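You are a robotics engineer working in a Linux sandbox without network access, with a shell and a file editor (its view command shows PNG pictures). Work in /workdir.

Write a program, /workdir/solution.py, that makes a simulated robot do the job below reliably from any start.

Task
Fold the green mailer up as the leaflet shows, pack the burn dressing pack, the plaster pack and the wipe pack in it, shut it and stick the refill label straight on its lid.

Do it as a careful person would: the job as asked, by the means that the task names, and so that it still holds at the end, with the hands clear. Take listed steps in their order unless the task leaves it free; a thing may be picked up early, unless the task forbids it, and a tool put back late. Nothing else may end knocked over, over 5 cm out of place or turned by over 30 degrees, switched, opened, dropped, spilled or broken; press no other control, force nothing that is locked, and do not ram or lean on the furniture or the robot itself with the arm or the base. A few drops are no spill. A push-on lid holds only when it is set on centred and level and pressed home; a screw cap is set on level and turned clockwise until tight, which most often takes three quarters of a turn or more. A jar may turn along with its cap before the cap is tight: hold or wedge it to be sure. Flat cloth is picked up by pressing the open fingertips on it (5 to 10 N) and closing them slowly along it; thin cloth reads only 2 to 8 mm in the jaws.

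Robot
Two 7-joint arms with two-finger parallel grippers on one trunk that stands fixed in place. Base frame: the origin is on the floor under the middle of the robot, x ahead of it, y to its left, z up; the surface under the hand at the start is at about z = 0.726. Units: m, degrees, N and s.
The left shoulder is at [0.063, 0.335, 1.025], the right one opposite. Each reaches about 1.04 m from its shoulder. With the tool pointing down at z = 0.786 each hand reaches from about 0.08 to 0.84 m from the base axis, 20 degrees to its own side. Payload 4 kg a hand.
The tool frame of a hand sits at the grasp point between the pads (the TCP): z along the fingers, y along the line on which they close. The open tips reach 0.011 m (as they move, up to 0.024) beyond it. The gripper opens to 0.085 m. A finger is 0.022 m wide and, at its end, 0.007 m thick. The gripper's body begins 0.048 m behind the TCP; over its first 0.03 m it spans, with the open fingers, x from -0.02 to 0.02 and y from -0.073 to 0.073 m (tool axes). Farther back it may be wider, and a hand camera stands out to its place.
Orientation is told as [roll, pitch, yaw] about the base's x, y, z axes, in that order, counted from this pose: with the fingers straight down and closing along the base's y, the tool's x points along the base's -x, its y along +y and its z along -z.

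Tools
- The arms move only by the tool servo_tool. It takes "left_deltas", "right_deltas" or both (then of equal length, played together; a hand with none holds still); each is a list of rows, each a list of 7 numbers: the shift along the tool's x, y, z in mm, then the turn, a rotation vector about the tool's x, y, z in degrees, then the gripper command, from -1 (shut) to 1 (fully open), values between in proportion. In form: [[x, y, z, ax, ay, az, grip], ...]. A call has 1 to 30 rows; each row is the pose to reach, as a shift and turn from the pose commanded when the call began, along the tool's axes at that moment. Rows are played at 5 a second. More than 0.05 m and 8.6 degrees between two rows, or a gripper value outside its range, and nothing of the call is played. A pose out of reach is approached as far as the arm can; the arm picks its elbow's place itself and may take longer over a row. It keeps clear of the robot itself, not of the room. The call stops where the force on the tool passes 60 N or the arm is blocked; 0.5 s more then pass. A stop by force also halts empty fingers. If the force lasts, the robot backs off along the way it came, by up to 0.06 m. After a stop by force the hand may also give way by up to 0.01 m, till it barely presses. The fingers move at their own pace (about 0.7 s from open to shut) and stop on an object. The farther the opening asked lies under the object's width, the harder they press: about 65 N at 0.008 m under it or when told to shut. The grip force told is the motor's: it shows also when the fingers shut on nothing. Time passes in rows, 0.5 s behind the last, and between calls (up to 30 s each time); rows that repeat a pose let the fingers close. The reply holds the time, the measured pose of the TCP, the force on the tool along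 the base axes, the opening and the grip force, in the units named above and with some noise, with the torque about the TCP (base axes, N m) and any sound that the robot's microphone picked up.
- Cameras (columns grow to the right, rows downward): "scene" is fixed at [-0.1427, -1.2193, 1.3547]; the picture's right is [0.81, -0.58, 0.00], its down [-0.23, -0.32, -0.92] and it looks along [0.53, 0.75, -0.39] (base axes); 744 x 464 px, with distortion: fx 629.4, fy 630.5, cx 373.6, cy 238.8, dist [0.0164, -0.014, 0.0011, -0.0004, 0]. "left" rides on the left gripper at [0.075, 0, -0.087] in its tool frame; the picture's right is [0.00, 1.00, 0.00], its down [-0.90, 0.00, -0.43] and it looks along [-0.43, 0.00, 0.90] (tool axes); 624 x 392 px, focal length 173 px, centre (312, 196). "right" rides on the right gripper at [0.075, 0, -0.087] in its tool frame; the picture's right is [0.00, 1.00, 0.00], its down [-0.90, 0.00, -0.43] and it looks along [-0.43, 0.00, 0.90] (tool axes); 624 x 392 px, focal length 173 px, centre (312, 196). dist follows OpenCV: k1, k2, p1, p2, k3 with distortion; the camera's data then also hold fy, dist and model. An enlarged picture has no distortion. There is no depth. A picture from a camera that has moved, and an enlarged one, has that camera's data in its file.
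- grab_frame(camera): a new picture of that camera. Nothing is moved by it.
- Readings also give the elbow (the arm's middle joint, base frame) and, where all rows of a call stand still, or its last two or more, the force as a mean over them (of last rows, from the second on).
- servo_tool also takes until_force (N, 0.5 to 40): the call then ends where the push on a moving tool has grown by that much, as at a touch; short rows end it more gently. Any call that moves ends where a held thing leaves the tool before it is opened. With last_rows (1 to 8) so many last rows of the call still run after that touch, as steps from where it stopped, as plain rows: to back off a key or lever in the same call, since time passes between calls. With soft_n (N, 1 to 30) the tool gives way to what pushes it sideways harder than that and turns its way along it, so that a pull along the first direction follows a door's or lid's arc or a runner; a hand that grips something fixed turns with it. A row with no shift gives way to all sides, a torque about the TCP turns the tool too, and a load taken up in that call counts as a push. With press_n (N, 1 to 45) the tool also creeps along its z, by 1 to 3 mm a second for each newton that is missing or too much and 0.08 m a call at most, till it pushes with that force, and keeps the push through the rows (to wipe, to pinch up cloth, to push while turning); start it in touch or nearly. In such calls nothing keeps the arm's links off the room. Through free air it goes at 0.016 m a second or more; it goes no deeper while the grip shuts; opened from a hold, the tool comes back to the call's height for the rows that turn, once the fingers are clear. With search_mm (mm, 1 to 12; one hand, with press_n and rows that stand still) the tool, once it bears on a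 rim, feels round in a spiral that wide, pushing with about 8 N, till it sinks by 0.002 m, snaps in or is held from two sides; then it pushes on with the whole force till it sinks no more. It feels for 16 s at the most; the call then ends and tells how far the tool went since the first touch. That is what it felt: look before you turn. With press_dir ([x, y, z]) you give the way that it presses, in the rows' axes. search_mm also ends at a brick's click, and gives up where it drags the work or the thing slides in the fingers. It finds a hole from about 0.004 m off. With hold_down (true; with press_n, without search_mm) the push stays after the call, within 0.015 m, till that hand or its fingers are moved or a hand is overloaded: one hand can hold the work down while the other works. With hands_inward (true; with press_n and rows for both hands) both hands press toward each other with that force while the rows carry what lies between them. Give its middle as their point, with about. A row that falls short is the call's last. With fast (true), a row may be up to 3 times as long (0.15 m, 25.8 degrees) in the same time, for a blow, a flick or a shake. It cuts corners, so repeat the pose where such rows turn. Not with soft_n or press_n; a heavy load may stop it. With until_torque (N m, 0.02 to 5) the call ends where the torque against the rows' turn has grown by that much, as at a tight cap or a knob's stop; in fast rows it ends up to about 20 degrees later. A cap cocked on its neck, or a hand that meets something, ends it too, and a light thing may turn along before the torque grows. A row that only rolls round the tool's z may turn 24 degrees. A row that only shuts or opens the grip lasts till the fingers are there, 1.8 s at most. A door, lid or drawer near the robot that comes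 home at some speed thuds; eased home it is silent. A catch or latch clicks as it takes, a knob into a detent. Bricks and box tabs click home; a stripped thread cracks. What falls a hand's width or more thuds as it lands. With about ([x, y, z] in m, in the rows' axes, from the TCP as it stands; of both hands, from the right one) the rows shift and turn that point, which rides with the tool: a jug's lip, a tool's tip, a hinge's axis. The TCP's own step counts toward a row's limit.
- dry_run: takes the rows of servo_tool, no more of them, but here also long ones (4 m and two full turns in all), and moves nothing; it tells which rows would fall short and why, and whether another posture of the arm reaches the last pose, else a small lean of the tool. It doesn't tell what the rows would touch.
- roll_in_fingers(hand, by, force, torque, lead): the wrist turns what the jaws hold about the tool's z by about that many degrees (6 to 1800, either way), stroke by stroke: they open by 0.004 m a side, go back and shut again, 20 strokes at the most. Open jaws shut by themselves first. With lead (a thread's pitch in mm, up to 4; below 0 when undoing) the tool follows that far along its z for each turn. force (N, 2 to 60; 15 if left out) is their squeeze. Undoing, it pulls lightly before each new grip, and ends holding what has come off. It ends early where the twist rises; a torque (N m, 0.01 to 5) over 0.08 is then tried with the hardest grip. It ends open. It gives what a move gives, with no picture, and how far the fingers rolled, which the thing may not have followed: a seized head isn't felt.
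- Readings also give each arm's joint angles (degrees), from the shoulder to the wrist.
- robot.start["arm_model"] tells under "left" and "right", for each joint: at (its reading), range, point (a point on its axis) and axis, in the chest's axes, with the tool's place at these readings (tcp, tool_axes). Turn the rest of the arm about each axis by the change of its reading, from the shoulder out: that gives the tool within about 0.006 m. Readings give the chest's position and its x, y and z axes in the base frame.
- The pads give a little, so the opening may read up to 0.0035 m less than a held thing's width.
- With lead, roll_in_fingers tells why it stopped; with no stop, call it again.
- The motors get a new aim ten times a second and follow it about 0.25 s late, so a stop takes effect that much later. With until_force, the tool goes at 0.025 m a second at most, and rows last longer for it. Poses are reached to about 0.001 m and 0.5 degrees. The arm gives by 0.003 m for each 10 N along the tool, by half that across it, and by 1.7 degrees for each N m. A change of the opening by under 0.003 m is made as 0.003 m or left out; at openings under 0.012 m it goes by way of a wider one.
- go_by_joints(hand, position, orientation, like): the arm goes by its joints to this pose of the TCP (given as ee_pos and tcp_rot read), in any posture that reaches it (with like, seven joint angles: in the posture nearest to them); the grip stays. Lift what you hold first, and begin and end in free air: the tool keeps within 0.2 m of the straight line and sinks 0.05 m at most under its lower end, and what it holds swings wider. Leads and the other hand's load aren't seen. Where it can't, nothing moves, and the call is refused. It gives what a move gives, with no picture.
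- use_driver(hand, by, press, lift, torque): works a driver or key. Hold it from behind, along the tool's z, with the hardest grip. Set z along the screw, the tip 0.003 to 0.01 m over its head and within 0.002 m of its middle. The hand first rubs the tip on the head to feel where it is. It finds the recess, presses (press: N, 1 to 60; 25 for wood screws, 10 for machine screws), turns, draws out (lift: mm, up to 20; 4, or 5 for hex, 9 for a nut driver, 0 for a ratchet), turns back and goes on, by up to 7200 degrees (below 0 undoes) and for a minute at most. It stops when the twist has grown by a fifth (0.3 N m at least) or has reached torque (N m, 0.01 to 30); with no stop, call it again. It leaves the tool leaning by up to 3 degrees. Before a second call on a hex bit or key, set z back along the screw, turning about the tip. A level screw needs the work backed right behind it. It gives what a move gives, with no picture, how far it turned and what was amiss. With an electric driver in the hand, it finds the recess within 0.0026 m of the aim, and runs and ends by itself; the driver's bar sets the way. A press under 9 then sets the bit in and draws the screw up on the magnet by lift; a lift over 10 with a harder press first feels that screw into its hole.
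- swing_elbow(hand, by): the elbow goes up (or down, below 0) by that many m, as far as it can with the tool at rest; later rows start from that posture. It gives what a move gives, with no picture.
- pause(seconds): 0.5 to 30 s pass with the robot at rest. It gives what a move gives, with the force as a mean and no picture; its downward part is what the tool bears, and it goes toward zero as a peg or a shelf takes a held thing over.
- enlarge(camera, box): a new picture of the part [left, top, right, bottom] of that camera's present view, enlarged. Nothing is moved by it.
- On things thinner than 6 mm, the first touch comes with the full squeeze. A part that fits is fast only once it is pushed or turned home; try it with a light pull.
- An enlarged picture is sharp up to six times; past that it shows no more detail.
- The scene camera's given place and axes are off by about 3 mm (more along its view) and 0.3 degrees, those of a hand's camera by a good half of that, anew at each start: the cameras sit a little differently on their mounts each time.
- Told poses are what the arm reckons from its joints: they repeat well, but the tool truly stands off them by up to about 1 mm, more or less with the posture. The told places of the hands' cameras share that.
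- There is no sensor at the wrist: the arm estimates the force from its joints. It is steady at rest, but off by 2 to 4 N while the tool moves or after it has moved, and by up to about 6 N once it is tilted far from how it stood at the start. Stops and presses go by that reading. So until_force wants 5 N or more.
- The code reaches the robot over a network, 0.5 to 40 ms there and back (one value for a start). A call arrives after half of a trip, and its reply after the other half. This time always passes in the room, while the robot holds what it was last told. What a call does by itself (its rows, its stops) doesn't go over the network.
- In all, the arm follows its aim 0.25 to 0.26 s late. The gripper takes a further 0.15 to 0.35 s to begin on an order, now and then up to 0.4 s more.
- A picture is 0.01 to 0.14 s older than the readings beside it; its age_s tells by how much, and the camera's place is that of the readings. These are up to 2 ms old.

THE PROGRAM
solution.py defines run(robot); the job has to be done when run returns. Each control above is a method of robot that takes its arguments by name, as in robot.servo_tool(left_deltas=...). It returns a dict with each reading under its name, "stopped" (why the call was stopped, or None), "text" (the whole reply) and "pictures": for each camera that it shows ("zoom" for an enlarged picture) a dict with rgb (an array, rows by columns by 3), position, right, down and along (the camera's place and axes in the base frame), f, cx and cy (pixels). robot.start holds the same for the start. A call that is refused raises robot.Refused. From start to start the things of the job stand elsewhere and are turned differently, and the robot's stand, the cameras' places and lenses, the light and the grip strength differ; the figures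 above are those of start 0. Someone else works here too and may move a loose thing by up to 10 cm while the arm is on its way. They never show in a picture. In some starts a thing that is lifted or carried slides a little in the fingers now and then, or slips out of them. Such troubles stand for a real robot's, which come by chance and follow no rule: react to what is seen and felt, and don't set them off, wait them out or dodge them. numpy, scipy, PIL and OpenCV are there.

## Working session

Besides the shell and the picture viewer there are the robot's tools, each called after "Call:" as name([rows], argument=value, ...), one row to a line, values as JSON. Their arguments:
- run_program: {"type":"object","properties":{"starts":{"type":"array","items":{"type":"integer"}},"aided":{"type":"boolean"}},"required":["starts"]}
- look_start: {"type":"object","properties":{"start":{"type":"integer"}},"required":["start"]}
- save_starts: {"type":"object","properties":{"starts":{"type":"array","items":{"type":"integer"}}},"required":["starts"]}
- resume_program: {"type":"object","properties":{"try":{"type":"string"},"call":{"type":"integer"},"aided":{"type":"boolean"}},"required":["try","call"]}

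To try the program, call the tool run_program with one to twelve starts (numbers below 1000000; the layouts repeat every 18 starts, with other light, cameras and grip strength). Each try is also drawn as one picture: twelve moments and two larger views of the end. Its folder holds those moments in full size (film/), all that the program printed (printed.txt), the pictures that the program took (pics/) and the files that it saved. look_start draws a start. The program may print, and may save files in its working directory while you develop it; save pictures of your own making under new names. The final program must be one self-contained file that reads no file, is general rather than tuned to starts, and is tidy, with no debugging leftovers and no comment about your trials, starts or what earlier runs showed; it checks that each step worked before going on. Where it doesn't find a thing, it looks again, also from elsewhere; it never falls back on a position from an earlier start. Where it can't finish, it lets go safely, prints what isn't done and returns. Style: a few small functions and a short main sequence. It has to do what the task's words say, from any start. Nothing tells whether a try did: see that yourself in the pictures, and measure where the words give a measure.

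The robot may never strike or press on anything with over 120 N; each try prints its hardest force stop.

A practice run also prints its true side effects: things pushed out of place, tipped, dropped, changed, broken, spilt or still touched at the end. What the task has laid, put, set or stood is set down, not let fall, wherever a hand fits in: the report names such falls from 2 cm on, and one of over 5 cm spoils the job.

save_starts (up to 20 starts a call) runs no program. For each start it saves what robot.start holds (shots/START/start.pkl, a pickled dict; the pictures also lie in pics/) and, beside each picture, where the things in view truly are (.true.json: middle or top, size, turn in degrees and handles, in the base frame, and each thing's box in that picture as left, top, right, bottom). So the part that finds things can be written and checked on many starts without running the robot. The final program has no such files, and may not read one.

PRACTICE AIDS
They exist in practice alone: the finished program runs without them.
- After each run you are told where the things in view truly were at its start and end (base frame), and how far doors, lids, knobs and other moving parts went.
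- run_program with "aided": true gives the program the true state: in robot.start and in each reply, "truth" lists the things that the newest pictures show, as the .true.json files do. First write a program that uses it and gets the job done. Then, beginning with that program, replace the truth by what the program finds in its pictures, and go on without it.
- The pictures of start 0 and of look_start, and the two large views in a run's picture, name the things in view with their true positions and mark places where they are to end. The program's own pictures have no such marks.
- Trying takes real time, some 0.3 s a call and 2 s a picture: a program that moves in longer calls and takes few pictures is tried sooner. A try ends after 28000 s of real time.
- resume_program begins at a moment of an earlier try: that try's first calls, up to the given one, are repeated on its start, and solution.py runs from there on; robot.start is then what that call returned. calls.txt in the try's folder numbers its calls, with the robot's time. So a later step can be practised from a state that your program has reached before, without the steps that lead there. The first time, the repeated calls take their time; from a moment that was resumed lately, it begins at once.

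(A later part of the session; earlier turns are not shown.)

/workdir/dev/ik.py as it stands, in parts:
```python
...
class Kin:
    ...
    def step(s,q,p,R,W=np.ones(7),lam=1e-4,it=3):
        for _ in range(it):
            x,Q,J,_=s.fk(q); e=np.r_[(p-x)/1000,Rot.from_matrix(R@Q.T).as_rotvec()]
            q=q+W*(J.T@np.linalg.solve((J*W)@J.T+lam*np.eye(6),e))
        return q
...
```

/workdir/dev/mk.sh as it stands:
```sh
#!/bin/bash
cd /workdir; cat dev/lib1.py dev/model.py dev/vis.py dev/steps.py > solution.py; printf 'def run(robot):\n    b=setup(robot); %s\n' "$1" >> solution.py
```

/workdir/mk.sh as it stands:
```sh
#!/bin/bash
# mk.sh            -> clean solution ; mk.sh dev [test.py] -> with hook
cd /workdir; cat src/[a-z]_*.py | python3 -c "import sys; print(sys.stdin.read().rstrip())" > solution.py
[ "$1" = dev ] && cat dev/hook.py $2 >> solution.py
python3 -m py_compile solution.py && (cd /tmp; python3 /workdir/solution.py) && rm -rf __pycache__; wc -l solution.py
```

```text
truly, at the end (base frame, m): refill label middle [0.63, -0.064, 0.804], turned -91.0 degrees; green mailer lid middle [0.629, -0.045, 0.802], turned to 91.5 degrees (shut 90.0, open 0.0); green mailer right wall top middle [0.628, -0.14, 0.805], turned to 91.1 degrees (shut 90.0, open 0.0); green mailer left wall top middle [0.628, 0.051, 0.805], turned to 90.6 degrees (shut 90.0, open 0.0); green mailer front wall middle [0.566, -0.045, 0.77], turned to 89.4 degrees (shut 90.0, open 0.0); green mailer tuck flap middle [0.569, -0.045, 0.769], turned to 88.1 degrees (shut 90.0, open 0.0); green mailer right lid wing middle [0.63, -0.132, 0.777], turned to 89.1 degrees (shut 90.0, open 0.0); green mailer back wall middle [0.689, -0.044, 0.77], turned to 90.7 degrees (shut 90.0,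 open 0.0); green mailer right inner wall middle [0.628, -0.136, 0.771], turned to 88.3 degrees (shut 90.0, open 0.0); green mailer left lid wing middle [0.629, 0.043, 0.777], turned to 89.1 degrees (shut 90.0, open 0.0); green mailer right outer wall middle [0.628, -0.143, 0.77], turned to 89.6 degrees (shut 90.0, open 0.0); green mailer left inner wall middle [0.628, 0.047, 0.771], turned to 88.8 degrees (shut 90.0, open 0.0); green mailer left outer wall middle [0.628, 0.054, 0.77], turned to 89.6 degrees (shut 90.0, open 0.0); label feeder middle [0.662, 0.376, 0.772], turned -122.0 degrees; refill tray middle [0.71, -0.402, 0.741], turned -177.0 degrees; mailer leaflet middle [1.015, 0.07, 0.867], turned -91.0 degrees
truly, parts that move: green mailer front wall turns from 90 (shut) to 0 (open) degrees: 0 at the start, 0 to 141.4 on the way, 89.4 at the end; green mailer right front ear turns from 90 (shut) to 0 (open) degrees: -0 at the start, -13.3 to 172 on the way, 89.5 at the end; green mailer right outer wall turns from 90 (shut) to 0 (open) degrees: 0 at the start, -0.7 to 90.4 on the way, 89.6 at the end; green mailer left front ear turns from 90 (shut) to 0 (open) degrees: -0 at the start, -13.3 to 170.8 on the way, 89.9 at the end; green mailer right wall top turns from 90 (shut) to 0 (open) degrees: 0 at the start, 0 to 97.3 on the way, 91.1 at the end; green mailer right inner wall turns from 90 (shut) to 0 (open) degrees: 0 at the start, 0 to 99.5 on the way, 88.3 at the end; green mailer left outer wall turns from 90 (shut) to 0 (open) degrees: 0 at the start, -0.5 to 90.4 on the way, 89.6 at the end; green mailer back wall turns from 90 (shut) to 0 (open) degrees: -0 at the start, -0 to 148.1 on the way, 90.7 at the end
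Trying to fold the front wall: the front wall does not stand.

start 106: the program ran to its end; ended at 951 s after 428 calls; force stops 0; side effects: none; picture: runs/082_start106/film.png
truly, at the start (base frame, m): green mailer middle [0.563, -0.019, 0.728], turned -107.0 degrees; burn dressing pack middle [0.689, -0.461, 0.739], turned 179.0 degrees; green mailer inside top [0.567, -0.02, 0.73], turned -107.0 degrees; plaster pack middle [0.69, -0.378, 0.739], turned 177.0 degrees; wipe pack middle [0.687, -0.546, 0.739], turned -179.0 degrees; refill label middle [0.631, 0.305, 0.802], turned -94.0 degrees; refill tray middle [0.689, -0.461, 0.734], turned 179.0 degrees; green mailer right inner wall middle [0.503, -0.219, 0.728], turned to 0.0 degrees (shut 90.0, open 0.0); green mailer left front ear middle [0.507, 0.125, 0.728], turned to -0.0 degrees (shut 90.0, open 0.0); green mailer front wall middle [0.471, 0.008, 0.728], turned to 0.0 degrees (shut 90.0, open 0.0); green mailer right wall top middle [0.514, -0.183, 0.728], turned to 0.0 degrees (shut 90.0, open 0.0); green mailer left outer wall middle [0.601, 0.108, 0.728], turned to 0.0 degrees (shut 90.0, open 0.0); green mailer left wall top middle [0.612, 0.145, 0.728], turned to 0.0 degrees (shut 90.0, open 0.0); green mailer right outer wall middle [0.525, -0.147, 0.728], turned to 0.0 degrees (shut 90.0, open 0.0); green mailer right back ear middle [0.619, -0.164, 0.728], turned to 0.0 degrees (shut 90.0, open 0.0); green mailer left inner wall middle [0.622, 0.18, 0.728], turned to 0.0 degrees (shut 90.0, open 0.0)
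truly, at the end (base frame, m): refill label middle [0.63, -0.064, 0.797], turned -89.0 degrees; green mailer lid middle [0.631, -0.045, 0.795], turned to 91.5 degrees (shut 90.0, open 0.0); green mailer right wall top middle [0.63, -0.14, 0.797], turned to 90.3 degrees (shut 90.0, open 0.0); green mailer left wall top middle [0.63, 0.051, 0.797], turned to 89.9 degrees (shut 90.0, open 0.0); green mailer front wall middle [0.568, -0.045, 0.763], turned to 89.4 degrees (shut 90.0, open 0.0); green mailer tuck flap middle [0.571, -0.045, 0.762], turned to 88.1 degrees (shut 90.0, open 0.0); green mailer right lid wing middle [0.631, -0.132, 0.769], turned to 89.1 degrees (shut 90.0, open 0.0); green mailer back wall middle [0.691, -0.044, 0.763], turned to 90.7 degrees (shut 90.0, open 0.0); green mailer right inner wall middle [0.63, -0.136, 0.763], turned to 89.1 degrees (shut 90.0, open 0.0); green mailer left lid wing middle [0.631, 0.043, 0.769], turned to 89.1 degrees (shut 90.0, open 0.0); green mailer right outer wall middle [0.63, -0.143, 0.763], turned to 89.6 degrees (shut 90.0, open 0.0); green mailer left inner wall middle [0.63, 0.047, 0.763], turned to 89.5 degrees (shut 90.0, open 0.0); green mailer left outer wall middle [0.63, 0.054, 0.763], turned to 89.6 degrees (shut 90.0, open 0.0); label feeder middle [0.668, 0.303, 0.764], turned -94.0 degrees; mailer leaflet middle [0.987, -0.145, 0.86], turned -95.0 degrees; green plug middle [0.775, 0.075, 1.423], turned -5.0 degrees
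truly, parts that move: green mailer right inner wall turns from 90 (shut) to 0 (open) degrees: 0 at the start, 0 to 105.4 on the way, 89.1 at the end; green mailer left front ear turns from 90 (shut) to 0 (open) degrees: -0 at the start, -6.9 to 172 on the way, 89.9 at the end; green mailer front wall turns from 90 (shut) to 0 (open) degrees: 0 at the start, 0 to 138.3 on the way, 89.4 at the end; green mailer right wall top turns from 90 (shut) to 0 (open) degrees: 0 at the start, 0 to 99 on the way, 90.3 at the end; green mailer left outer wall turns from 90 (shut) to 0 (open) degrees: 0 at the start, -0.2 to 90.4 on the way, 89.6 at the end; green mailer left wall top turns from 90 (shut) to 0 (open) degrees: 0 at the start, 0 to 99.1 on the way, 89.9 at the end; green mailer right outer wall turns from 90 (shut) to 0 (open) degrees: 0 at the start, 0 to 90.4 on the way, 89.6 at the end; green mailer right back ear turns from 90 (shut) to 0 (open) degrees: 0 at the start, -34.7 to 117.8 on the way, 89.6 at the end

start 107: the program ran to its end; ended at 959 s after 430 calls; force stops 0; side effects: none; picture: runs/082_start107/film.png
truly, at the start (base frame, m): green mailer middle [0.57, -0.016, 0.731], turned -117.0 degrees; burn dressing pack middle [0.699, -0.492, 0.742], turned 180.0 degrees; green mailer inside top [0.573, -0.017, 0.733], turned -117.0 degrees; plaster pack middle [0.7, -0.409, 0.742], turned 178.0 degrees; wipe pack middle [0.698, -0.577, 0.742], turned -178.0 degrees; refill label middle [0.599, 0.295, 0.805], turned -87.0 degrees; green mailer front wall middle [0.484, 0.027, 0.731], turned to 0.0 degrees (shut 90.0, open 0.0); green mailer right front ear middle [0.43, -0.083, 0.731], turned to -0.0 degrees (shut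 90.0, open 0.0); green mailer left front ear middle [0.54, 0.136, 0.731], turned to -0.0 degrees (shut 90.0, open 0.0); green mailer right outer wall middle [0.51, -0.134, 0.731], turned to 0.0 degrees (shut 90.0, open 0.0); green mailer right wall top middle [0.493, -0.168, 0.731], turned to 0.0 degrees (shut 90.0, open 0.0); refill tray middle [0.699, -0.492, 0.737], turned 180.0 degrees; green mailer right inner wall middle [0.476, -0.202, 0.731], turned to 0.0 degrees (shut 90.0, open 0.0); green mailer left outer wall middle [0.63, 0.103, 0.731], turned to 0.0 degrees (shut 90.0, open 0.0); green mailer left wall top middle [0.647, 0.137, 0.731], turned to 0.0 degrees (shut 90.0, open 0.0); green mailer back wall middle [0.656, -0.059, 0.731], turned to -0.0 degrees (shut 90.0, open 0.0)
truly, at the end (base frame, m): refill label middle [0.628, -0.059, 0.8], turned -91.0 degrees; green mailer lid middle [0.629, -0.039, 0.798], turned to 91.5 degrees (shut 90.0, open 0.0); green mailer right wall top middle [0.628, -0.134, 0.8], turned to 92.6 degrees (shut 90.0, open 0.0); green mailer left wall top middle [0.629, 0.056, 0.8], turned to 90.5 degrees (shut 90.0, open 0.0); green mailer front wall middle [0.567, -0.039, 0.766], turned to 89.4 degrees (shut 90.0, open 0.0); green mailer tuck flap middle [0.57, -0.039, 0.765], turned to 88.1 degrees (shut 90.0, open 0.0); green mailer right lid wing middle [0.629, -0.127, 0.772], turned to 89.1 degrees (shut 90.0, open 0.0); green mailer back wall middle [0.69, -0.04, 0.766], turned to 90.7 degrees (shut 90.0, open 0.0); green mailer right inner wall middle [0.628, -0.131, 0.766], turned to 86.8 degrees (shut 90.0, open 0.0); green mailer left lid wing middle [0.631, 0.048, 0.772], turned to 89.1 degrees (shut 90.0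, open 0.0); green mailer right outer wall middle [0.628, -0.138, 0.766], turned to 89.6 degrees (shut 90.0, open 0.0); green mailer left inner wall middle [0.629, 0.052, 0.766], turned to 88.9 degrees (shut 90.0, open 0.0); green mailer left outer wall middle [0.629, 0.059, 0.766], turned to 89.6 degrees (shut 90.0, open 0.0); label feeder middle [0.636, 0.297, 0.767], turned -87.0 degrees; mailer leaflet middle [1.009, -0.063, 0.863], turned -89.0 degrees
truly, parts that move: green mailer front wall turns from 90 (shut) to 0 (open) degrees: 0 at the start, 0 to 139.4 on the way, 89.4 at the end; green mailer right front ear turns from 90 (shut) to 0 (open) degrees: -0 at the start, -9.2 to 171.8 on the way, 89.9 at the end; green mailer left front ear turns from 90 (shut) to 0 (open) degrees: -0 at the start, -9.2 to 171.6 on the way, 90 at the end; green mailer right outer wall turns from 90 (shut) to 0 (open) degrees: 0 at the start, -0.4 to 90.5 on the way, 89.6 at the end; green mailer right wall top turns from 90 (shut) to 0 (open) degrees: 0 at the start, 0 to 99.2 on the way, 92.6 at the end; green mailer right inner wall turns from 90 (shut) to 0 (open) degrees: 0 at the start, 0 to 112.5 on the way, 86.8 at the end; green mailer left outer wall turns from 90 (shut) to 0 (open) degrees: 0 at the start, 0 to 90.4 on the way, 89.6 at the end; green mailer left wall top turns from 90 (shut) to 0 (open) degrees: 0 at the start, 0 to 99.4 on the way, 90.5 at the end

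start 108: the program ran to its end; ended at 1018 s after 461 calls; force stops 0; side effects: none; picture: runs/082_start108/film.png
truly, at the start (base frame, m): green mailer middle [0.608, -0.09, 0.727], turned -118.0 degrees; burn dressing pack middle [0.599, -0.557, 0.737], turned 122.0 degrees; green mailer inside top [0.611, -0.092, 0.728], turned -118.0 degrees; plaster pack middle [0.67, -0.513, 0.737], turned 120.0 degrees; wipe pack middle [0.527, -0.602, 0.737], turned 124.0 degrees; refill label middle [0.563, 0.205, 0.8], turned -102.0 degrees; green mailer front wall middle [0.523, -0.045, 0.727], turned to 0.0 degrees (shut 90.0, open 0.0); green mailer left front ear middle [0.581, 0.063, 0.727], turned to -0.0 degrees (shut 90.0, open 0.0); label feeder middle [0.599, 0.197, 0.763], turned -102.0 degrees; green mailer right front ear middle [0.467, -0.154, 0.727], turned to -0.0 degrees (shut 90.0, open 0.0); green mailer left outer wall middle [0.67, 0.028, 0.727], turned to 0.0 degrees (shut 90.0, open 0.0); refill tray middle [0.599, -0.557, 0.732], turned 122.0 degrees; green mailer left wall top middle [0.687, 0.061, 0.727], turned to 0.0 degrees (shut 90.0, open 0.0); green mailer left inner wall middle [0.705, 0.094, 0.727], turned to 0.0 degrees (shut 90.0, open 0.0); green mailer right outer wall middle [0.546, -0.208, 0.727], turned to 0.0 degrees (shut 90.0, open 0.0); green mailer right wall top middle [0.528, -0.241, 0.727], turned to 0.0 degrees (shut 90.0, open 0.0)
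truly, at the end (base frame, m): refill label middle [0.627, -0.062, 0.795], turned -90.0 degrees; green mailer lid middle [0.627, -0.044, 0.794], turned to 91.5 degrees (shut 90.0, open 0.0); green mailer right wall top middle [0.626, -0.139, 0.796], turned to 91.7 degrees (shut 90.0, open 0.0); green mailer left wall top middle [0.626, 0.051, 0.796], turned to 89.2 degrees (shut 90.0, open 0.0); green mailer front wall middle [0.564, -0.044, 0.761], turned to 89.4 degrees (shut 90.0, open 0.0); green mailer tuck flap middle [0.567, -0.044, 0.76], turned to 88.1 degrees (shut 90.0, open 0.0); green mailer right lid wing middle [0.628, -0.131, 0.768], turned to 89.1 degrees (shut 90.0, open 0.0); green mailer back wall middle [0.687, -0.044, 0.762], turned to 90.7 degrees (shut 90.0, open 0.0); green mailer left lid wing middle [0.627, 0.044, 0.768], turned to 89.1 degrees (shut 90.0, open 0.0); green mailer right inner wall middle [0.626, -0.135, 0.762], turned to 87.7 degrees (shut 90.0, open 0.0); green mailer right outer wall middle [0.626, -0.142, 0.762], turned to 89.6 degrees (shut 90.0, open 0.0); green mailer left inner wall middle [0.626, 0.048, 0.762], turned to 90.2 degrees (shut 90.0, open 0.0); green mailer left outer wall middle [0.626, 0.055, 0.762], turned to 89.6 degrees (shut 90.0, open 0.0); label feeder middle [0.599, 0.197, 0.763], turned -102.0 degrees; mailer leaflet middle [1.013, -0.159, 0.858], turned -98.0 degrees
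truly, parts that move: green mailer front wall turns from 90 (shut) to 0 (open) degrees: 0 at the start, 0 to 142.2 on the way, 89.4 at the end; green mailer left front ear turns from 90 (shut) to 0 (open) degrees: -0 at the start, -16.1 to 172 on the way, 89.8 at the end; green mailer right front ear turns from 90 (shut) to 0 (open) degrees: -0 at the start, -16.1 to 172 on the way, 89.8 at the end; green mailer left outer wall turns from 90 (shut) to 0 (open) degrees: 0 at the start, 0 to 90.4 on the way, 89.6 at the end; green mailer left wall top turns from 90 (shut) to 0 (open) degrees: 0 at the start, 0 to 98.5 on the way, 89.2 at the end; green mailer left inner wall turns from 90 (shut) to 0 (open) degrees: 0 at the start, 0 to 101.7 on the way, 90.2 at the end; green mailer right outer wall turns from 90 (shut) to 0 (open) degrees: 0 at the start, -1.6 to 90.4 on the way, 89.6 at the end; green mailer right wall top turns from 90 (shut) to 0 (open) degrees: 0 at the start, 0 to 93.5 on the way, 91.7 at the end
Trying to pack the wipe pack: a move stopped: stopped in row 1 (right hand): the force on the tool changed by as much as was asked; the commanded pose now lies on the row's line, as far along as the tool got.

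start 109: the program ran to its end; ended at 508 s after 347 calls; force stops 0; side effects: none; picture: runs/082_start109/film.png
truly, at the start (base frame, m): green mailer middle [0.69, -0.058, 0.73], turned 60.0 degrees; burn dressing pack middle [0.617, -0.412, 0.74], turned 53.0 degrees; green mailer inside top [0.687, -0.056, 0.731], turned 60.0 degrees; plaster pack middle [0.683, -0.462, 0.74], turned 51.0 degrees; wipe pack middle [0.549, -0.361, 0.74], turned 55.0 degrees; refill label middle [0.673, 0.366, 0.803], turned -69.0 degrees; refill tray middle [0.617, -0.412, 0.735], turned 53.0 degrees; green mailer tuck flap middle [0.447, 0.084, 0.73], turned to -0.0 degrees (shut 90.0, open 0.0); green mailer lid middle [0.526, 0.038, 0.73], turned to 0.0 degrees (shut 90.0, open 0.0); green mailer left lid wing middle [0.469, -0.059, 0.73], turned to 0.0 degrees (shut 90.0, open 0.0); green mailer right lid wing middle [0.582, 0.136, 0.73], turned to 0.0 degrees (shut 90.0, open 0.0); green mailer back wall middle [0.607, -0.01, 0.73], turned to -0.0 degrees (shut 90.0, open 0.0); green mailer left inner wall middle [0.585, -0.238, 0.73], turned to 0.0 degrees (shut 90.0, open 0.0); green mailer left back ear middle [0.547, -0.116, 0.73], turned to 0.0 degrees (shut 90.0, open 0.0); green mailer right back ear middle [0.67, 0.095, 0.73], turned to 0.0 degrees (shut 90.0, open 0.0); green mailer left wall top middle [0.604, -0.206, 0.73], turned to 0.0 degrees (shut 90.0, open 0.0)
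truly, at the end (base frame, m): green mailer middle [0.582, -0.021, 0.73], turned -6.0 degrees; burn dressing pack middle [0.617, -0.412, 0.74], turned 53.0 degrees; green mailer inside top [0.582, -0.017, 0.731], turned -6.0 degrees; plaster pack middle [0.683, -0.462, 0.74], turned 51.0 degrees; wipe pack middle [0.549, -0.361, 0.74], turned 55.0 degrees; refill label middle [0.673, 0.366, 0.803], turned -69.0 degrees; green mailer right front ear middle [0.694, -0.127, 0.73], turned to 0.0 degrees (shut 90.0, open 0.0); green mailer left back ear middle [0.469, 0.086, 0.73], turned to 0.0 degrees (shut 90.0, open 0.0); green mailer left wall top middle [0.412, -0.004, 0.73], turned to -0.0 degrees (shut 90.0, open 0.0); green mailer left inner wall middle [0.375, 0.0, 0.73], turned to -0.0 degrees (shut 90.0, open 0.0); green mailer left outer wall middle [0.449, -0.007, 0.73], turned to 0.1 degrees (shut 90.0, open 0.0); green mailer right wall top middle [0.752, -0.038, 0.73], turned to 0.3 degrees (shut 90.0, open 0.0); green mailer right outer wall middle [0.714, -0.034, 0.73], turned to -0.0 degrees (shut 90.0, open 0.0); green mailer right inner wall middle [0.789, -0.041, 0.73], turned to -0.0 degrees (shut 90.0, open 0.0); green mailer left lid wing middle [0.489, 0.181, 0.73], turned to 0.0 degrees (shut 90.0, open 0.0); green mailer front wall middle [0.572, -0.116, 0.73], turned to -0.0 degrees (shut 90.0, open 0.0)
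truly, parts that move: green mailer tuck flap turns from 90 (shut) to 0 (open) degrees: -0 at the start, -0 to -0 on the way, 0 at the end; green mailer lid turns from 90 (shut) to 0 (open) degrees: 0 at the start, 0 to 0 on the way, -0 at the end; green mailer left lid wing turns from 90 (shut) to 0 (open) degrees: 0 at the start, 0 to 0 on the way, 0 at the end; green mailer right lid wing turns from 90 (shut) to 0 (open) degrees: 0 at the start, 0 to 0 on the way, 0 at the end; green mailer back wall turns from 90 (shut) to 0 (open) degrees: -0 at the start, -0 to -0 on the way, 0 at the end; green mailer left inner wall turns from 90 (shut) to 0 (open) degrees: 0 at the start, 0 to 0 on the way, -0 at the end; green mailer left back ear turns from 90 (shut) to 0 (open) degrees: 0 at the start, 0 to 0 on the way, 0 at the end; green mailer right back ear turns from 90 (shut) to 0 (open) degrees: 0 at the start, 0 to 1.2 on the way, 0.3 at the end
Trying to fold the front wall: the blank does not come to the table's edge.
Trying to fold the front wall: go_by_joints was refused: it found no way there; nothing moved.
Trying to fold the front wall: a move stopped: stopped in row 20 (left hand): the arm was blocked (hand on something outside); the commanded pose is now the measured one.
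Trying to fold the front wall: the fingers touched nothing.
Trying to fold the front wall: the fingers touched nothing.
Stopped, as a step keeps failing. Not done: fold the front wall, fold the back wall, fold the right ears in, raise the right wall, roll the right wall in, fold the left ears in, raise the left wall, roll the left wall in, pack the burn dressing pack, pack the plaster pack, pack the wipe pack, fold the lid's wings, fold the tuck flap, shut the lid, lay the label on the lid, press the label on

start 110: the program ran to its end; ended at 959 s after 428 calls; force stops 0; side effects: none; picture: runs/082_start110/film.png
truly, at the start (base frame, m): green mailer middle [0.595, -0.08, 0.726], turned -104.0 degrees; burn dressing pack middle [0.626, -0.524, 0.737], turned -140.0 degrees; green mailer inside top [0.599, -0.081, 0.728], turned -104.0 degrees; plaster pack middle [0.573, -0.46, 0.737], turned -142.0 degrees; wipe pack middle [0.681, -0.589, 0.737], turned -138.0 degrees; refill label middle [0.69, 0.258, 0.8], turned -111.0 degrees; refill tray middle [0.626, -0.524, 0.732], turned -140.0 degrees; green mailer left front ear middle [0.533, 0.062, 0.726], turned to -0.0 degrees (shut 90.0, open 0.0); green mailer front wall middle [0.502, -0.056, 0.726], turned to 0.0 degrees (shut 90.0, open 0.0); green mailer right inner wall middle [0.544, -0.281, 0.726], turned to 0.0 degrees (shut 90.0, open 0.0); green mailer right wall top middle [0.553, -0.245, 0.726], turned to 0.0 degrees (shut 90.0, open 0.0); green mailer right front ear middle [0.473, -0.175, 0.726], turned to -0.0 degrees (shut 90.0, open 0.0); green mailer left outer wall middle [0.627, 0.049, 0.726], turned to 0.0 degrees (shut 90.0, open 0.0); green mailer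 left wall top middle [0.637, 0.086, 0.726], turned to 0.0 degrees (shut 90.0, open 0.0); green mailer left inner wall middle [0.646, 0.122, 0.726], turned to 0.0 degrees (shut 90.0, open 0.0); green mailer right outer wall middle [0.562, -0.209, 0.726], turned to 0.0 degrees (shut 90.0, open 0.0)
truly, at the end (base frame, m): refill label middle [0.63, -0.065, 0.795], turned -90.0 degrees; green mailer lid middle [0.629, -0.044, 0.793], turned to 91.5 degrees (shut 90.0, open 0.0); green mailer right wall top middle [0.628, -0.139, 0.795], turned to 90.9 degrees (shut 90.0, open 0.0); green mailer left wall top middle [0.629, 0.051, 0.796], turned to 89.3 degrees (shut 90.0, open 0.0); green mailer front wall middle [0.566, -0.044, 0.761], turned to 89.4 degrees (shut 90.0, open 0.0); green mailer tuck flap middle [0.57, -0.044, 0.76], turned to 88.1 degrees (shut 90.0, open 0.0); green mailer right lid wing middle [0.629, -0.132, 0.767], turned to 89.1 degrees (shut 90.0, open 0.0); green mailer back wall middle [0.689, -0.044, 0.761], turned to 90.7 degrees (shut 90.0, open 0.0); green mailer right inner wall middle [0.628, -0.136, 0.761], turned to 88.5 degrees (shut 90.0, open 0.0); green mailer left lid wing middle [0.63, 0.043, 0.767], turned to 89.1 degrees (shut 90.0, open 0.0); green mailer right outer wall middle [0.628, -0.143, 0.761], turned to 89.6 degrees (shut 90.0, open 0.0); green mailer left inner wall middle [0.629, 0.047, 0.762], turned to 90.1 degrees (shut 90.0, open 0.0); green mailer left outer wall middle [0.629, 0.054, 0.761], turned to 89.6 degrees (shut 90.0, open 0.0); label feeder middle [0.724, 0.245, 0.762], turned -111.0 degrees; mailer leaflet middle [1.028, -0.131, 0.858], turned -98.0 degrees
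truly, parts that move: green mailer left front ear turns from 90 (shut) to 0 (open) degrees: -0 at the start, -17.1 to 171.7 on the way, 89.8 at the end; green mailer front wall turns from 90 (shut) to 0 (open) degrees: 0 at the start, 0 to 142.6 on the way, 89.4 at the end; green mailer right inner wall turns from 90 (shut) to 0 (open) degrees: 0 at the start, 0 to 103.7 on the way, 88.5 at the end; green mailer right wall top turns from 90 (shut) to 0 (open) degrees: 0 at the start, 0 to 98.5 on the way, 90.9 at the end; green mailer right front ear turns from 90 (shut) to 0 (open) degrees: -0 at the start, -17.1 to 172 on the way, 89.6 at the end; green mailer left outer wall turns from 90 (shut) to 0 (open) degrees: 0 at the start, -0.2 to 90.4 on the way, 89.6 at the end; green mailer left wall top turns from 90 (shut) to 0 (open) degrees: 0 at the start, 0 to 98.2 on the way, 89.3 at the end; green mailer left inner wall turns from 90 (shut) to 0 (open) degrees: 0 at the start, 0 to 103.4 on the way, 90.1 at the end

start 111: the program ran to its end; ended at 972 s after 432 calls; force stops 0; side effects: none; picture: runs/082_start111/film.png
truly, at the start (base frame, m): green mailer middle [0.562, -0.014, 0.733], turned -120.0 degrees; burn dressing pack middle [0.502, -0.464, 0.743], turned -5.0 degrees; green mailer inside top [0.565, -0.016, 0.734], turned -120.0 degrees; plaster pack middle [0.494, -0.547, 0.743], turned -7.0 degrees; wipe pack middle [0.509, -0.379, 0.743], turned -3.0 degrees; refill label middle [0.587, 0.291, 0.806], turned -61.0 degrees; refill tray middle [0.502, -0.464, 0.738], turned -5.0 degrees; green mailer right front ear middle [0.419, -0.073, 0.733], turned to -0.0 degrees (shut 90.0, open 0.0); green mailer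 front wall middle [0.479, 0.033, 0.733], turned to 0.0 degrees (shut 90.0, open 0.0); green mailer right outer wall middle [0.495, -0.13, 0.733], turned to 0.0 degrees (shut 90.0, open 0.0); green mailer right wall top middle [0.477, -0.162, 0.733], turned to 0.0 degrees (shut 90.0, open 0.0); green mailer left front ear middle [0.541, 0.139, 0.733], turned to -0.0 degrees (shut 90.0, open 0.0); green mailer right inner wall middle [0.458, -0.195, 0.733], turned to 0.0 degrees (shut 90.0, open 0.0); green mailer right lid wing middle [0.671, -0.207, 0.733], turned to 0.0 degrees (shut 90.0, open 0.0); green mailer left outer wall middle [0.628, 0.101, 0.733], turned to 0.0 degrees (shut 90.0, open 0.0); green mailer right back ear middle [0.583, -0.168, 0.733], turned to 0.0 degrees (shut 90.0, open 0.0)
truly, at the end (base frame, m): refill label middle [0.63, -0.063, 0.801], turned -91.0 degrees; green mailer lid middle [0.631, -0.044, 0.8], turned to 91.5 degrees (shut 90.0, open 0.0); green mailer right wall top middle [0.629, -0.139, 0.802], turned to 90.1 degrees (shut 90.0, open 0.0); green mailer left wall top middle [0.632, 0.052, 0.802], turned to 89.9 degrees (shut 90.0, open 0.0); green mailer front wall middle [0.568, -0.043, 0.767], turned to 89.4 degrees (shut 90.0, open 0.0); green mailer tuck flap middle [0.572, -0.043, 0.766], turned to 88.1 degrees (shut 90.0, open 0.0); green mailer right lid wing middle [0.63, -0.131, 0.774], turned to 89.1 degrees (shut 90.0, open 0.0); green mailer back wall middle [0.691, -0.045, 0.768], turned to 90.7 degrees (shut 90.0, open 0.0); green mailer left lid wing middle [0.633, 0.044, 0.774], turned to 89.1 degrees (shut 90.0, open 0.0); green mailer right inner wall middle [0.629, -0.135, 0.768], turned to 89.3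 degrees (shut 90.0, open 0.0); green mailer right outer wall middle [0.629, -0.142, 0.768], turned to 89.6 degrees (shut 90.0, open 0.0); green mailer left inner wall middle [0.632, 0.048, 0.768], turned to 89.5 degrees (shut 90.0, open 0.0); green mailer left outer wall middle [0.632, 0.055, 0.768], turned to 89.6 degrees (shut 90.0, open 0.0); label feeder middle [0.62, 0.309, 0.769], turned -61.0 degrees; mailer leaflet middle [1.006, -0.136, 0.864], turned -97.0 degrees
truly, parts that move: green mailer right front ear turns from 90 (shut) to 0 (open) degrees: -0 at the start, -11.5 to 172 on the way, 89.9 at the end; green mailer front wall turns from 90 (shut) to 0 (open) degrees: 0 at the start, 0 to 140.5 on the way, 89.4 at the end; green mailer right outer wall turns from 90 (shut) to 0 (open) degrees: 0 at the start, 0 to 90.5 on the way, 89.6 at the end; green mailer right wall top turns from 90 (shut) to 0 (open) degrees: 0 at the start, 0 to 95.5 on the way, 90.1 at the end; green mailer left front ear turns from 90 (shut) to 0 (open) degrees: -0 at the start, -11.5 to 172 on the way, 89.9 at the end; green mailer right inner wall turns from 90 (shut) to 0 (open) degrees: 0 at the start, -0.1 to 102.7 on the way, 89.3 at the end; green mailer right lid wing turns from 90 (shut) to 0 (open) degrees: 0 at the start, -0.2 to 89.3 on the way, 89.1 at the end; green mailer left outer wall turns from 90 (shut) to 0 (open) degrees: 0 at the start, 0 to 90.4 on the way, 89.6 at the end
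```

```bash
cd /workdir; ls runs/082_start109 runs/082_start109/pics | head -40; ls runs/082_start109/pics | wc -l; head -60 runs/082_start109/calls.txt | cut -c1-200
```

```text
runs/082_start109:
calls.txt
film
film.png
pics
printed.txt
solution.py

runs/082_start109/pics:
000_left.json
000_left.png
000_right.json
000_right.png
000_scene.json
000_scene.png
007_left.json
007_left.png
008_right.json
008_right.png
014_left.json
014_left.png
015_zoom.json
015_zoom.png
016_right.json
016_right.png
017_zoom.json
017_zoom.png
027_left.json
027_left.png
028_zoom.json
028_zoom.png
029_right.json
029_right.png
030_zoom.json
030_zoom.png
031_left.json
031_left.png
033_zoom.json
033_zoom.png
034_right.json
346
1 8.4 s go_by_joints
2 10.5 s servo_tool
3 17.6 s go_by_joints
4 19.7 s servo_tool
5 19.7 s grab_frame
6 19.8 s grab_frame
7 27.4 s go_by_joints
8 33.4 s go_by_joints
9 34.6 s servo_tool
10 34.7 s grab_frame
11 34.7 s enlarge
12 34.7 s grab_frame
13 34.8 s enlarge
14 37.5 s servo_tool
15 40.1 s servo_tool
16 43.1 s servo_tool
17 44.6 s servo_tool
18 51.1 s servo_tool
19 53.5 s servo_tool
20 55.4 s servo_tool
21 55.4 s grab_frame
22 55.4 s enlarge
23 55.4 s grab_frame
24 55.5 s enlarge
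25 57.3 s grab_frame
26 57.3 s enlarge
27 57.4 s grab_frame
28 57.4 s enlarge
29 60.7 s go_by_joints
30 62.2 s go_by_joints
31 63.3 s servo_tool
32 63.3 s grab_frame
33 63.3 s enlarge
34 63.3 s grab_frame
35 63.4 s enlarge
36 66.0 s servo_tool
37 69.1 s servo_tool
38 72.1 s servo_tool
39 73.7 s servo_tool
40 78.2 s servo_tool
41 80.8 s servo_tool
42 80.8 s grab_frame
43 80.9 s enlarge
44 80.9 s grab_frame
45 80.9 s enlarge
46 82.5 s grab_frame
47 82.6 s enlarge
48 82.6 s grab_frame
49 82.6 s enlarge
50 86.2 s go_by_joints
51 87.1 s go_by_joints
52 88.4 s servo_tool
53 88.4 s grab_frame
54 88.4 s enlarge
55 88.4 s grab_frame
56 88.5 s enlarge
57 91.6 s servo_tool
58 94.6 s servo_tool
59 97.6 s servo_tool
60 99.1 s servo_tool
```

View /workdir/runs/082_start109/film.png

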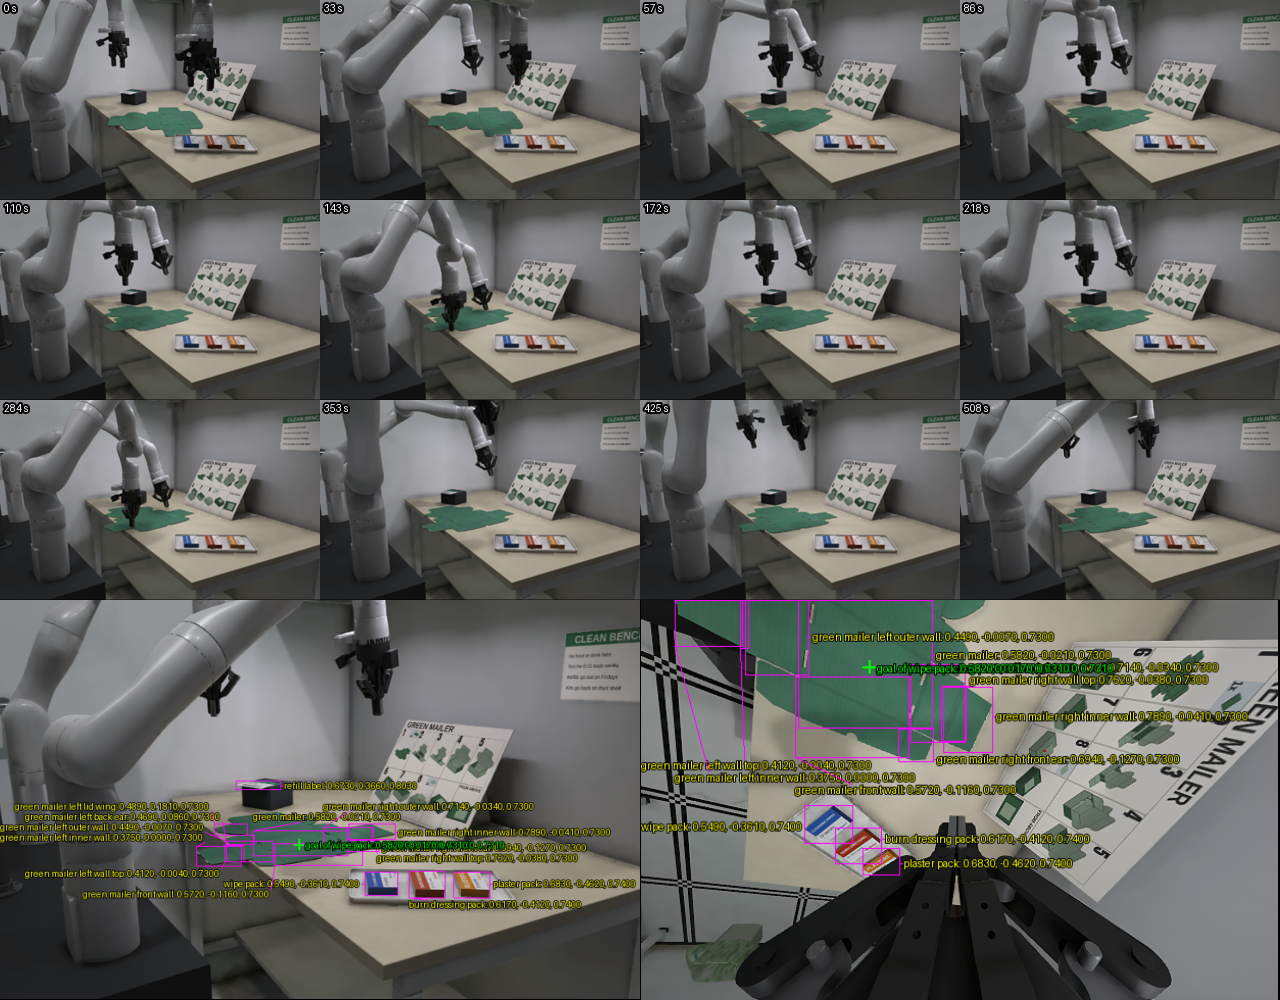

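```bash
cd /workdir && cat > dev/x3.py <<'E'

STEPS = STEPS[:1]
def attempt(rig, bench, box, name, step, *arguments):
    rig.retries = 0
    return step(rig, bench, box, *arguments)
E
./mk.sh dev dev/x3.py
```

```text
1457 solution.py
```

Call:
run_program(starts=[109,105], aided=true)

```text
start 109: the program ran to its end; ended at 227 s after 175 calls; force stops 0; side effects: none; picture: runs/083_start109/film.png
truly, at the start (base frame, m): green mailer middle [0.69, -0.058, 0.73], turned 60.0 degrees; burn dressing pack middle [0.617, -0.412, 0.74], turned 53.0 degrees; green mailer inside top [0.687, -0.056, 0.731], turned 60.0 degrees; plaster pack middle [0.683, -0.462, 0.74], turned 51.0 degrees; wipe pack middle [0.549, -0.361, 0.74], turned 55.0 degrees; refill label middle [0.673, 0.366, 0.803], turned -69.0 degrees; refill tray middle [0.617, -0.412, 0.735], turned 53.0 degrees; green mailer tuck flap middle [0.447, 0.084, 0.73], turned to -0.0 degrees (shut 90.0, open 0.0); green mailer lid middle [0.526, 0.038, 0.73], turned to 0.0 degrees (shut 90.0, open 0.0); green mailer left lid wing middle [0.469, -0.059, 0.73], turned to 0.0 degrees (shut 90.0, open 0.0); green mailer right lid wing middle [0.582, 0.136, 0.73], turned to 0.0 degrees (shut 90.0, open 0.0); green mailer back wall middle [0.607, -0.01, 0.73], turned to -0.0 degrees (shut 90.0, open 0.0); green mailer left inner wall middle [0.585, -0.238, 0.73], turned to 0.0 degrees (shut 90.0, open 0.0); green mailer left back ear middle [0.547, -0.116, 0.73], turned to 0.0 degrees (shut 90.0, open 0.0); green mailer right back ear middle [0.67, 0.095, 0.73], turned to 0.0 degrees (shut 90.0, open 0.0); green mailer left wall top middle [0.604, -0.206, 0.73], turned to 0.0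 degrees (shut 90.0, open 0.0)
truly, at the end (base frame, m): green mailer middle [0.603, 0.005, 0.73], turned 6.0 degrees; burn dressing pack middle [0.617, -0.412, 0.74], turned 53.0 degrees; green mailer inside top [0.603, 0.009, 0.732], turned 6.0 degrees; plaster pack middle [0.683, -0.462, 0.74], turned 51.0 degrees; wipe pack middle [0.549, -0.361, 0.74], turned 55.0 degrees; refill label middle [0.673, 0.366, 0.803], turned -69.0 degrees; green mailer right wall top middle [0.773, 0.023, 0.73], turned to 0.4 degrees (shut 90.0, open 0.0); green mailer right outer wall middle [0.736, 0.019, 0.73], turned to -0.0 degrees (shut 90.0, open 0.0); green mailer right inner wall middle [0.81, 0.027, 0.73], turned to 0.1 degrees (shut 90.0, open 0.0); green mailer left front ear middle [0.491, -0.102, 0.73], turned to 0.0 degrees (shut 90.0, open 0.0); green mailer right back ear middle [0.716, 0.112, 0.73], turned to 0.7 degrees (shut 90.0, open 0.0); green mailer left wall top middle [0.434, -0.013, 0.73], turned to 0.0 degrees (shut 90.0, open 0.0); green mailer left inner wall middle [0.396, -0.017, 0.73], turned to -0.0 degrees (shut 90.0, open 0.0); green mailer left outer wall middle [0.471, -0.009, 0.73], turned to -0.0 degrees (shut 90.0, open 0.0); green mailer right front ear middle [0.735, -0.076, 0.73], turned to 0.0 degrees (shut 90.0, open 0.0); green mailer right lid wing middle [0.696, 0.207, 0.73], turned to 0.0 degrees (shut 90.0, open 0.0)
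truly, parts that move: green mailer tuck flap turns from 90 (shut) to 0 (open) degrees: -0 at the start, -0 to -0 on the way, -0 at the end; green mailer lid turns from 90 (shut) to 0 (open) degrees: 0 at the start, 0 to 0 on the way, 0 at the end; green mailer left lid wing turns from 90 (shut) to 0 (open) degrees: 0 at the start, 0 to 0 on the way, 0 at the end; green mailer right lid wing turns from 90 (shut) to 0 (open) degrees: 0 at the start, 0 to 0 on the way, 0 at the end; green mailer back wall turns from 90 (shut) to 0 (open) degrees: -0 at the start, -0 to -0 on the way, 0 at the end; green mailer left inner wall turns from 90 (shut) to 0 (open) degrees: 0 at the start, 0 to 0 on the way, -0 at the end; green mailer left back ear turns from 90 (shut) to 0 (open) degrees: 0 at the start, 0 to 0 on the way, 0 at the end; green mailer right back ear turns from 90 (shut) to 0 (open) degrees: 0 at the start, 0 to 1.2 on the way, 0.7 at the end
Stopped, as the blank does not come to the table's edge. Not done: fold the front wall

start 105: the program ran to its end; ended at 103 s after 38 calls; force stops 0; side effects: none; picture: runs/083_start105/film.png
truly, at the start (base frame, m): green mailer middle [0.586, 0.061, 0.736], turned -126.0 degrees; burn dressing pack middle [0.71, -0.402, 0.746], turned -177.0 degrees; green mailer inside top [0.589, 0.059, 0.737], turned -126.0 degrees; plaster pack middle [0.705, -0.319, 0.746], turned -179.0 degrees; wipe pack middle [0.715, -0.487, 0.746], turned -174.0 degrees; refill label middle [0.631, 0.395, 0.809], turned -122.0 degrees; green mailer front wall middle [0.508, 0.117, 0.736], turned to 0.0 degrees (shut 90.0, open 0.0); green mailer right front ear middle [0.438, 0.017, 0.736], turned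 to -0.0 degrees (shut 90.0, open 0.0); green mailer right outer wall middle [0.508, -0.047, 0.736], turned to 0.0 degrees (shut 90.0, open 0.0); green mailer left front ear middle [0.581, 0.216, 0.736], turned to -0.0 degrees (shut 90.0, open 0.0); green mailer right wall top middle [0.486, -0.077, 0.736], turned to 0.0 degrees (shut 90.0, open 0.0); green mailer right inner wall middle [0.464, -0.107, 0.736], turned to 0.0 degrees (shut 90.0, open 0.0); green mailer left outer wall middle [0.664, 0.169, 0.736], turned to 0.0 degrees (shut 90.0, open 0.0); green mailer back wall middle [0.664, 0.005, 0.736], turned to -0.0 degrees (shut 90.0, open 0.0); green mailer right back ear middle [0.591, -0.093, 0.736], turned to 0.0 degrees (shut 90.0, open 0.0); green mailer left wall top middle [0.686, 0.2, 0.736], turned to 0.0 degrees (shut 90.0, open 0.0)
truly, at the end (base frame, m): green mailer middle [0.512, 0.004, 0.753], turned -96.0 degrees; burn dressing pack middle [0.71, -0.402, 0.746], turned -177.0 degrees; green mailer inside top [0.516, 0.003, 0.753], turned -96.0 degrees; plaster pack middle [0.705, -0.319, 0.746], turned -179.0 degrees; wipe pack middle [0.715, -0.487, 0.746], turned -174.0 degrees; refill label middle [0.631, 0.395, 0.809], turned -122.0 degrees; green mailer right front ear middle [0.415, -0.109, 0.792], turned to -1.3 degrees (shut 90.0, open 0.0); green mailer right inner wall middle [0.488, -0.203, 0.753], turned to -0.0 degrees (shut 90.0, open 0.0); green mailer left front ear middle [0.442, 0.135, 0.792], turned to -0.6 degrees (shut 90.0, open 0.0); green mailer right wall top middle [0.493, -0.166, 0.753], turned to -0.0 degrees (shut 90.0, open 0.0); green mailer right outer wall middle [0.497, -0.128, 0.753], turned to 0.2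 degrees (shut 90.0, open 0.0); green mailer left inner wall middle [0.535, 0.211, 0.753], turned to -0.0 degrees (shut 90.0, open 0.0); green mailer left wall top middle [0.531, 0.174, 0.753], turned to -0.0 degrees (shut 90.0, open 0.0); green mailer left outer wall middle [0.527, 0.136, 0.753], turned to 0.4 degrees (shut 90.0, open 0.0); green mailer right back ear middle [0.59, -0.128, 0.737], turned to 1.1 degrees (shut 90.0, open 0.0); green mailer front wall middle [0.428, 0.013, 0.793], turned to 27.3 degrees (shut 90.0, open 0.0)
truly, parts that move: green mailer front wall turns from 90 (shut) to 0 (open) degrees: 0 at the start, 0 to 54.7 on the way, 27.3 at the end; green mailer right front ear turns from 90 (shut) to 0 (open) degrees: -0 at the start, -2 to -0 on the way, -1.3 at the end; green mailer right outer wall turns from 90 (shut) to 0 (open) degrees: 0 at the start, 0 to 6.5 on the way, 0.2 at the end; green mailer left front ear turns from 90 (shut) to 0 (open) degrees: -0 at the start, -0.6 to -0 on the way, -0.6 at the end; green mailer right wall top turns from 90 (shut) to 0 (open) degrees: 0 at the start, 0 to 0 on the way, -0 at the end; green mailer right inner wall turns from 90 (shut) to 0 (open) degrees: 0 at the start, 0 to 0 on the way, -0 at the end; green mailer left outer wall turns from 90 (shut) to 0 (open) degrees: 0 at the start, 0 to 2.5 on the way, 0.4 at the end; green mailer back wall turns from 90 (shut) to 0 (open) degrees: -0 at the start, -0 to 38.3 on the way, 14.2 at the end
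Stopped, as the front wall does not stand. Not done: fold the front wall
```

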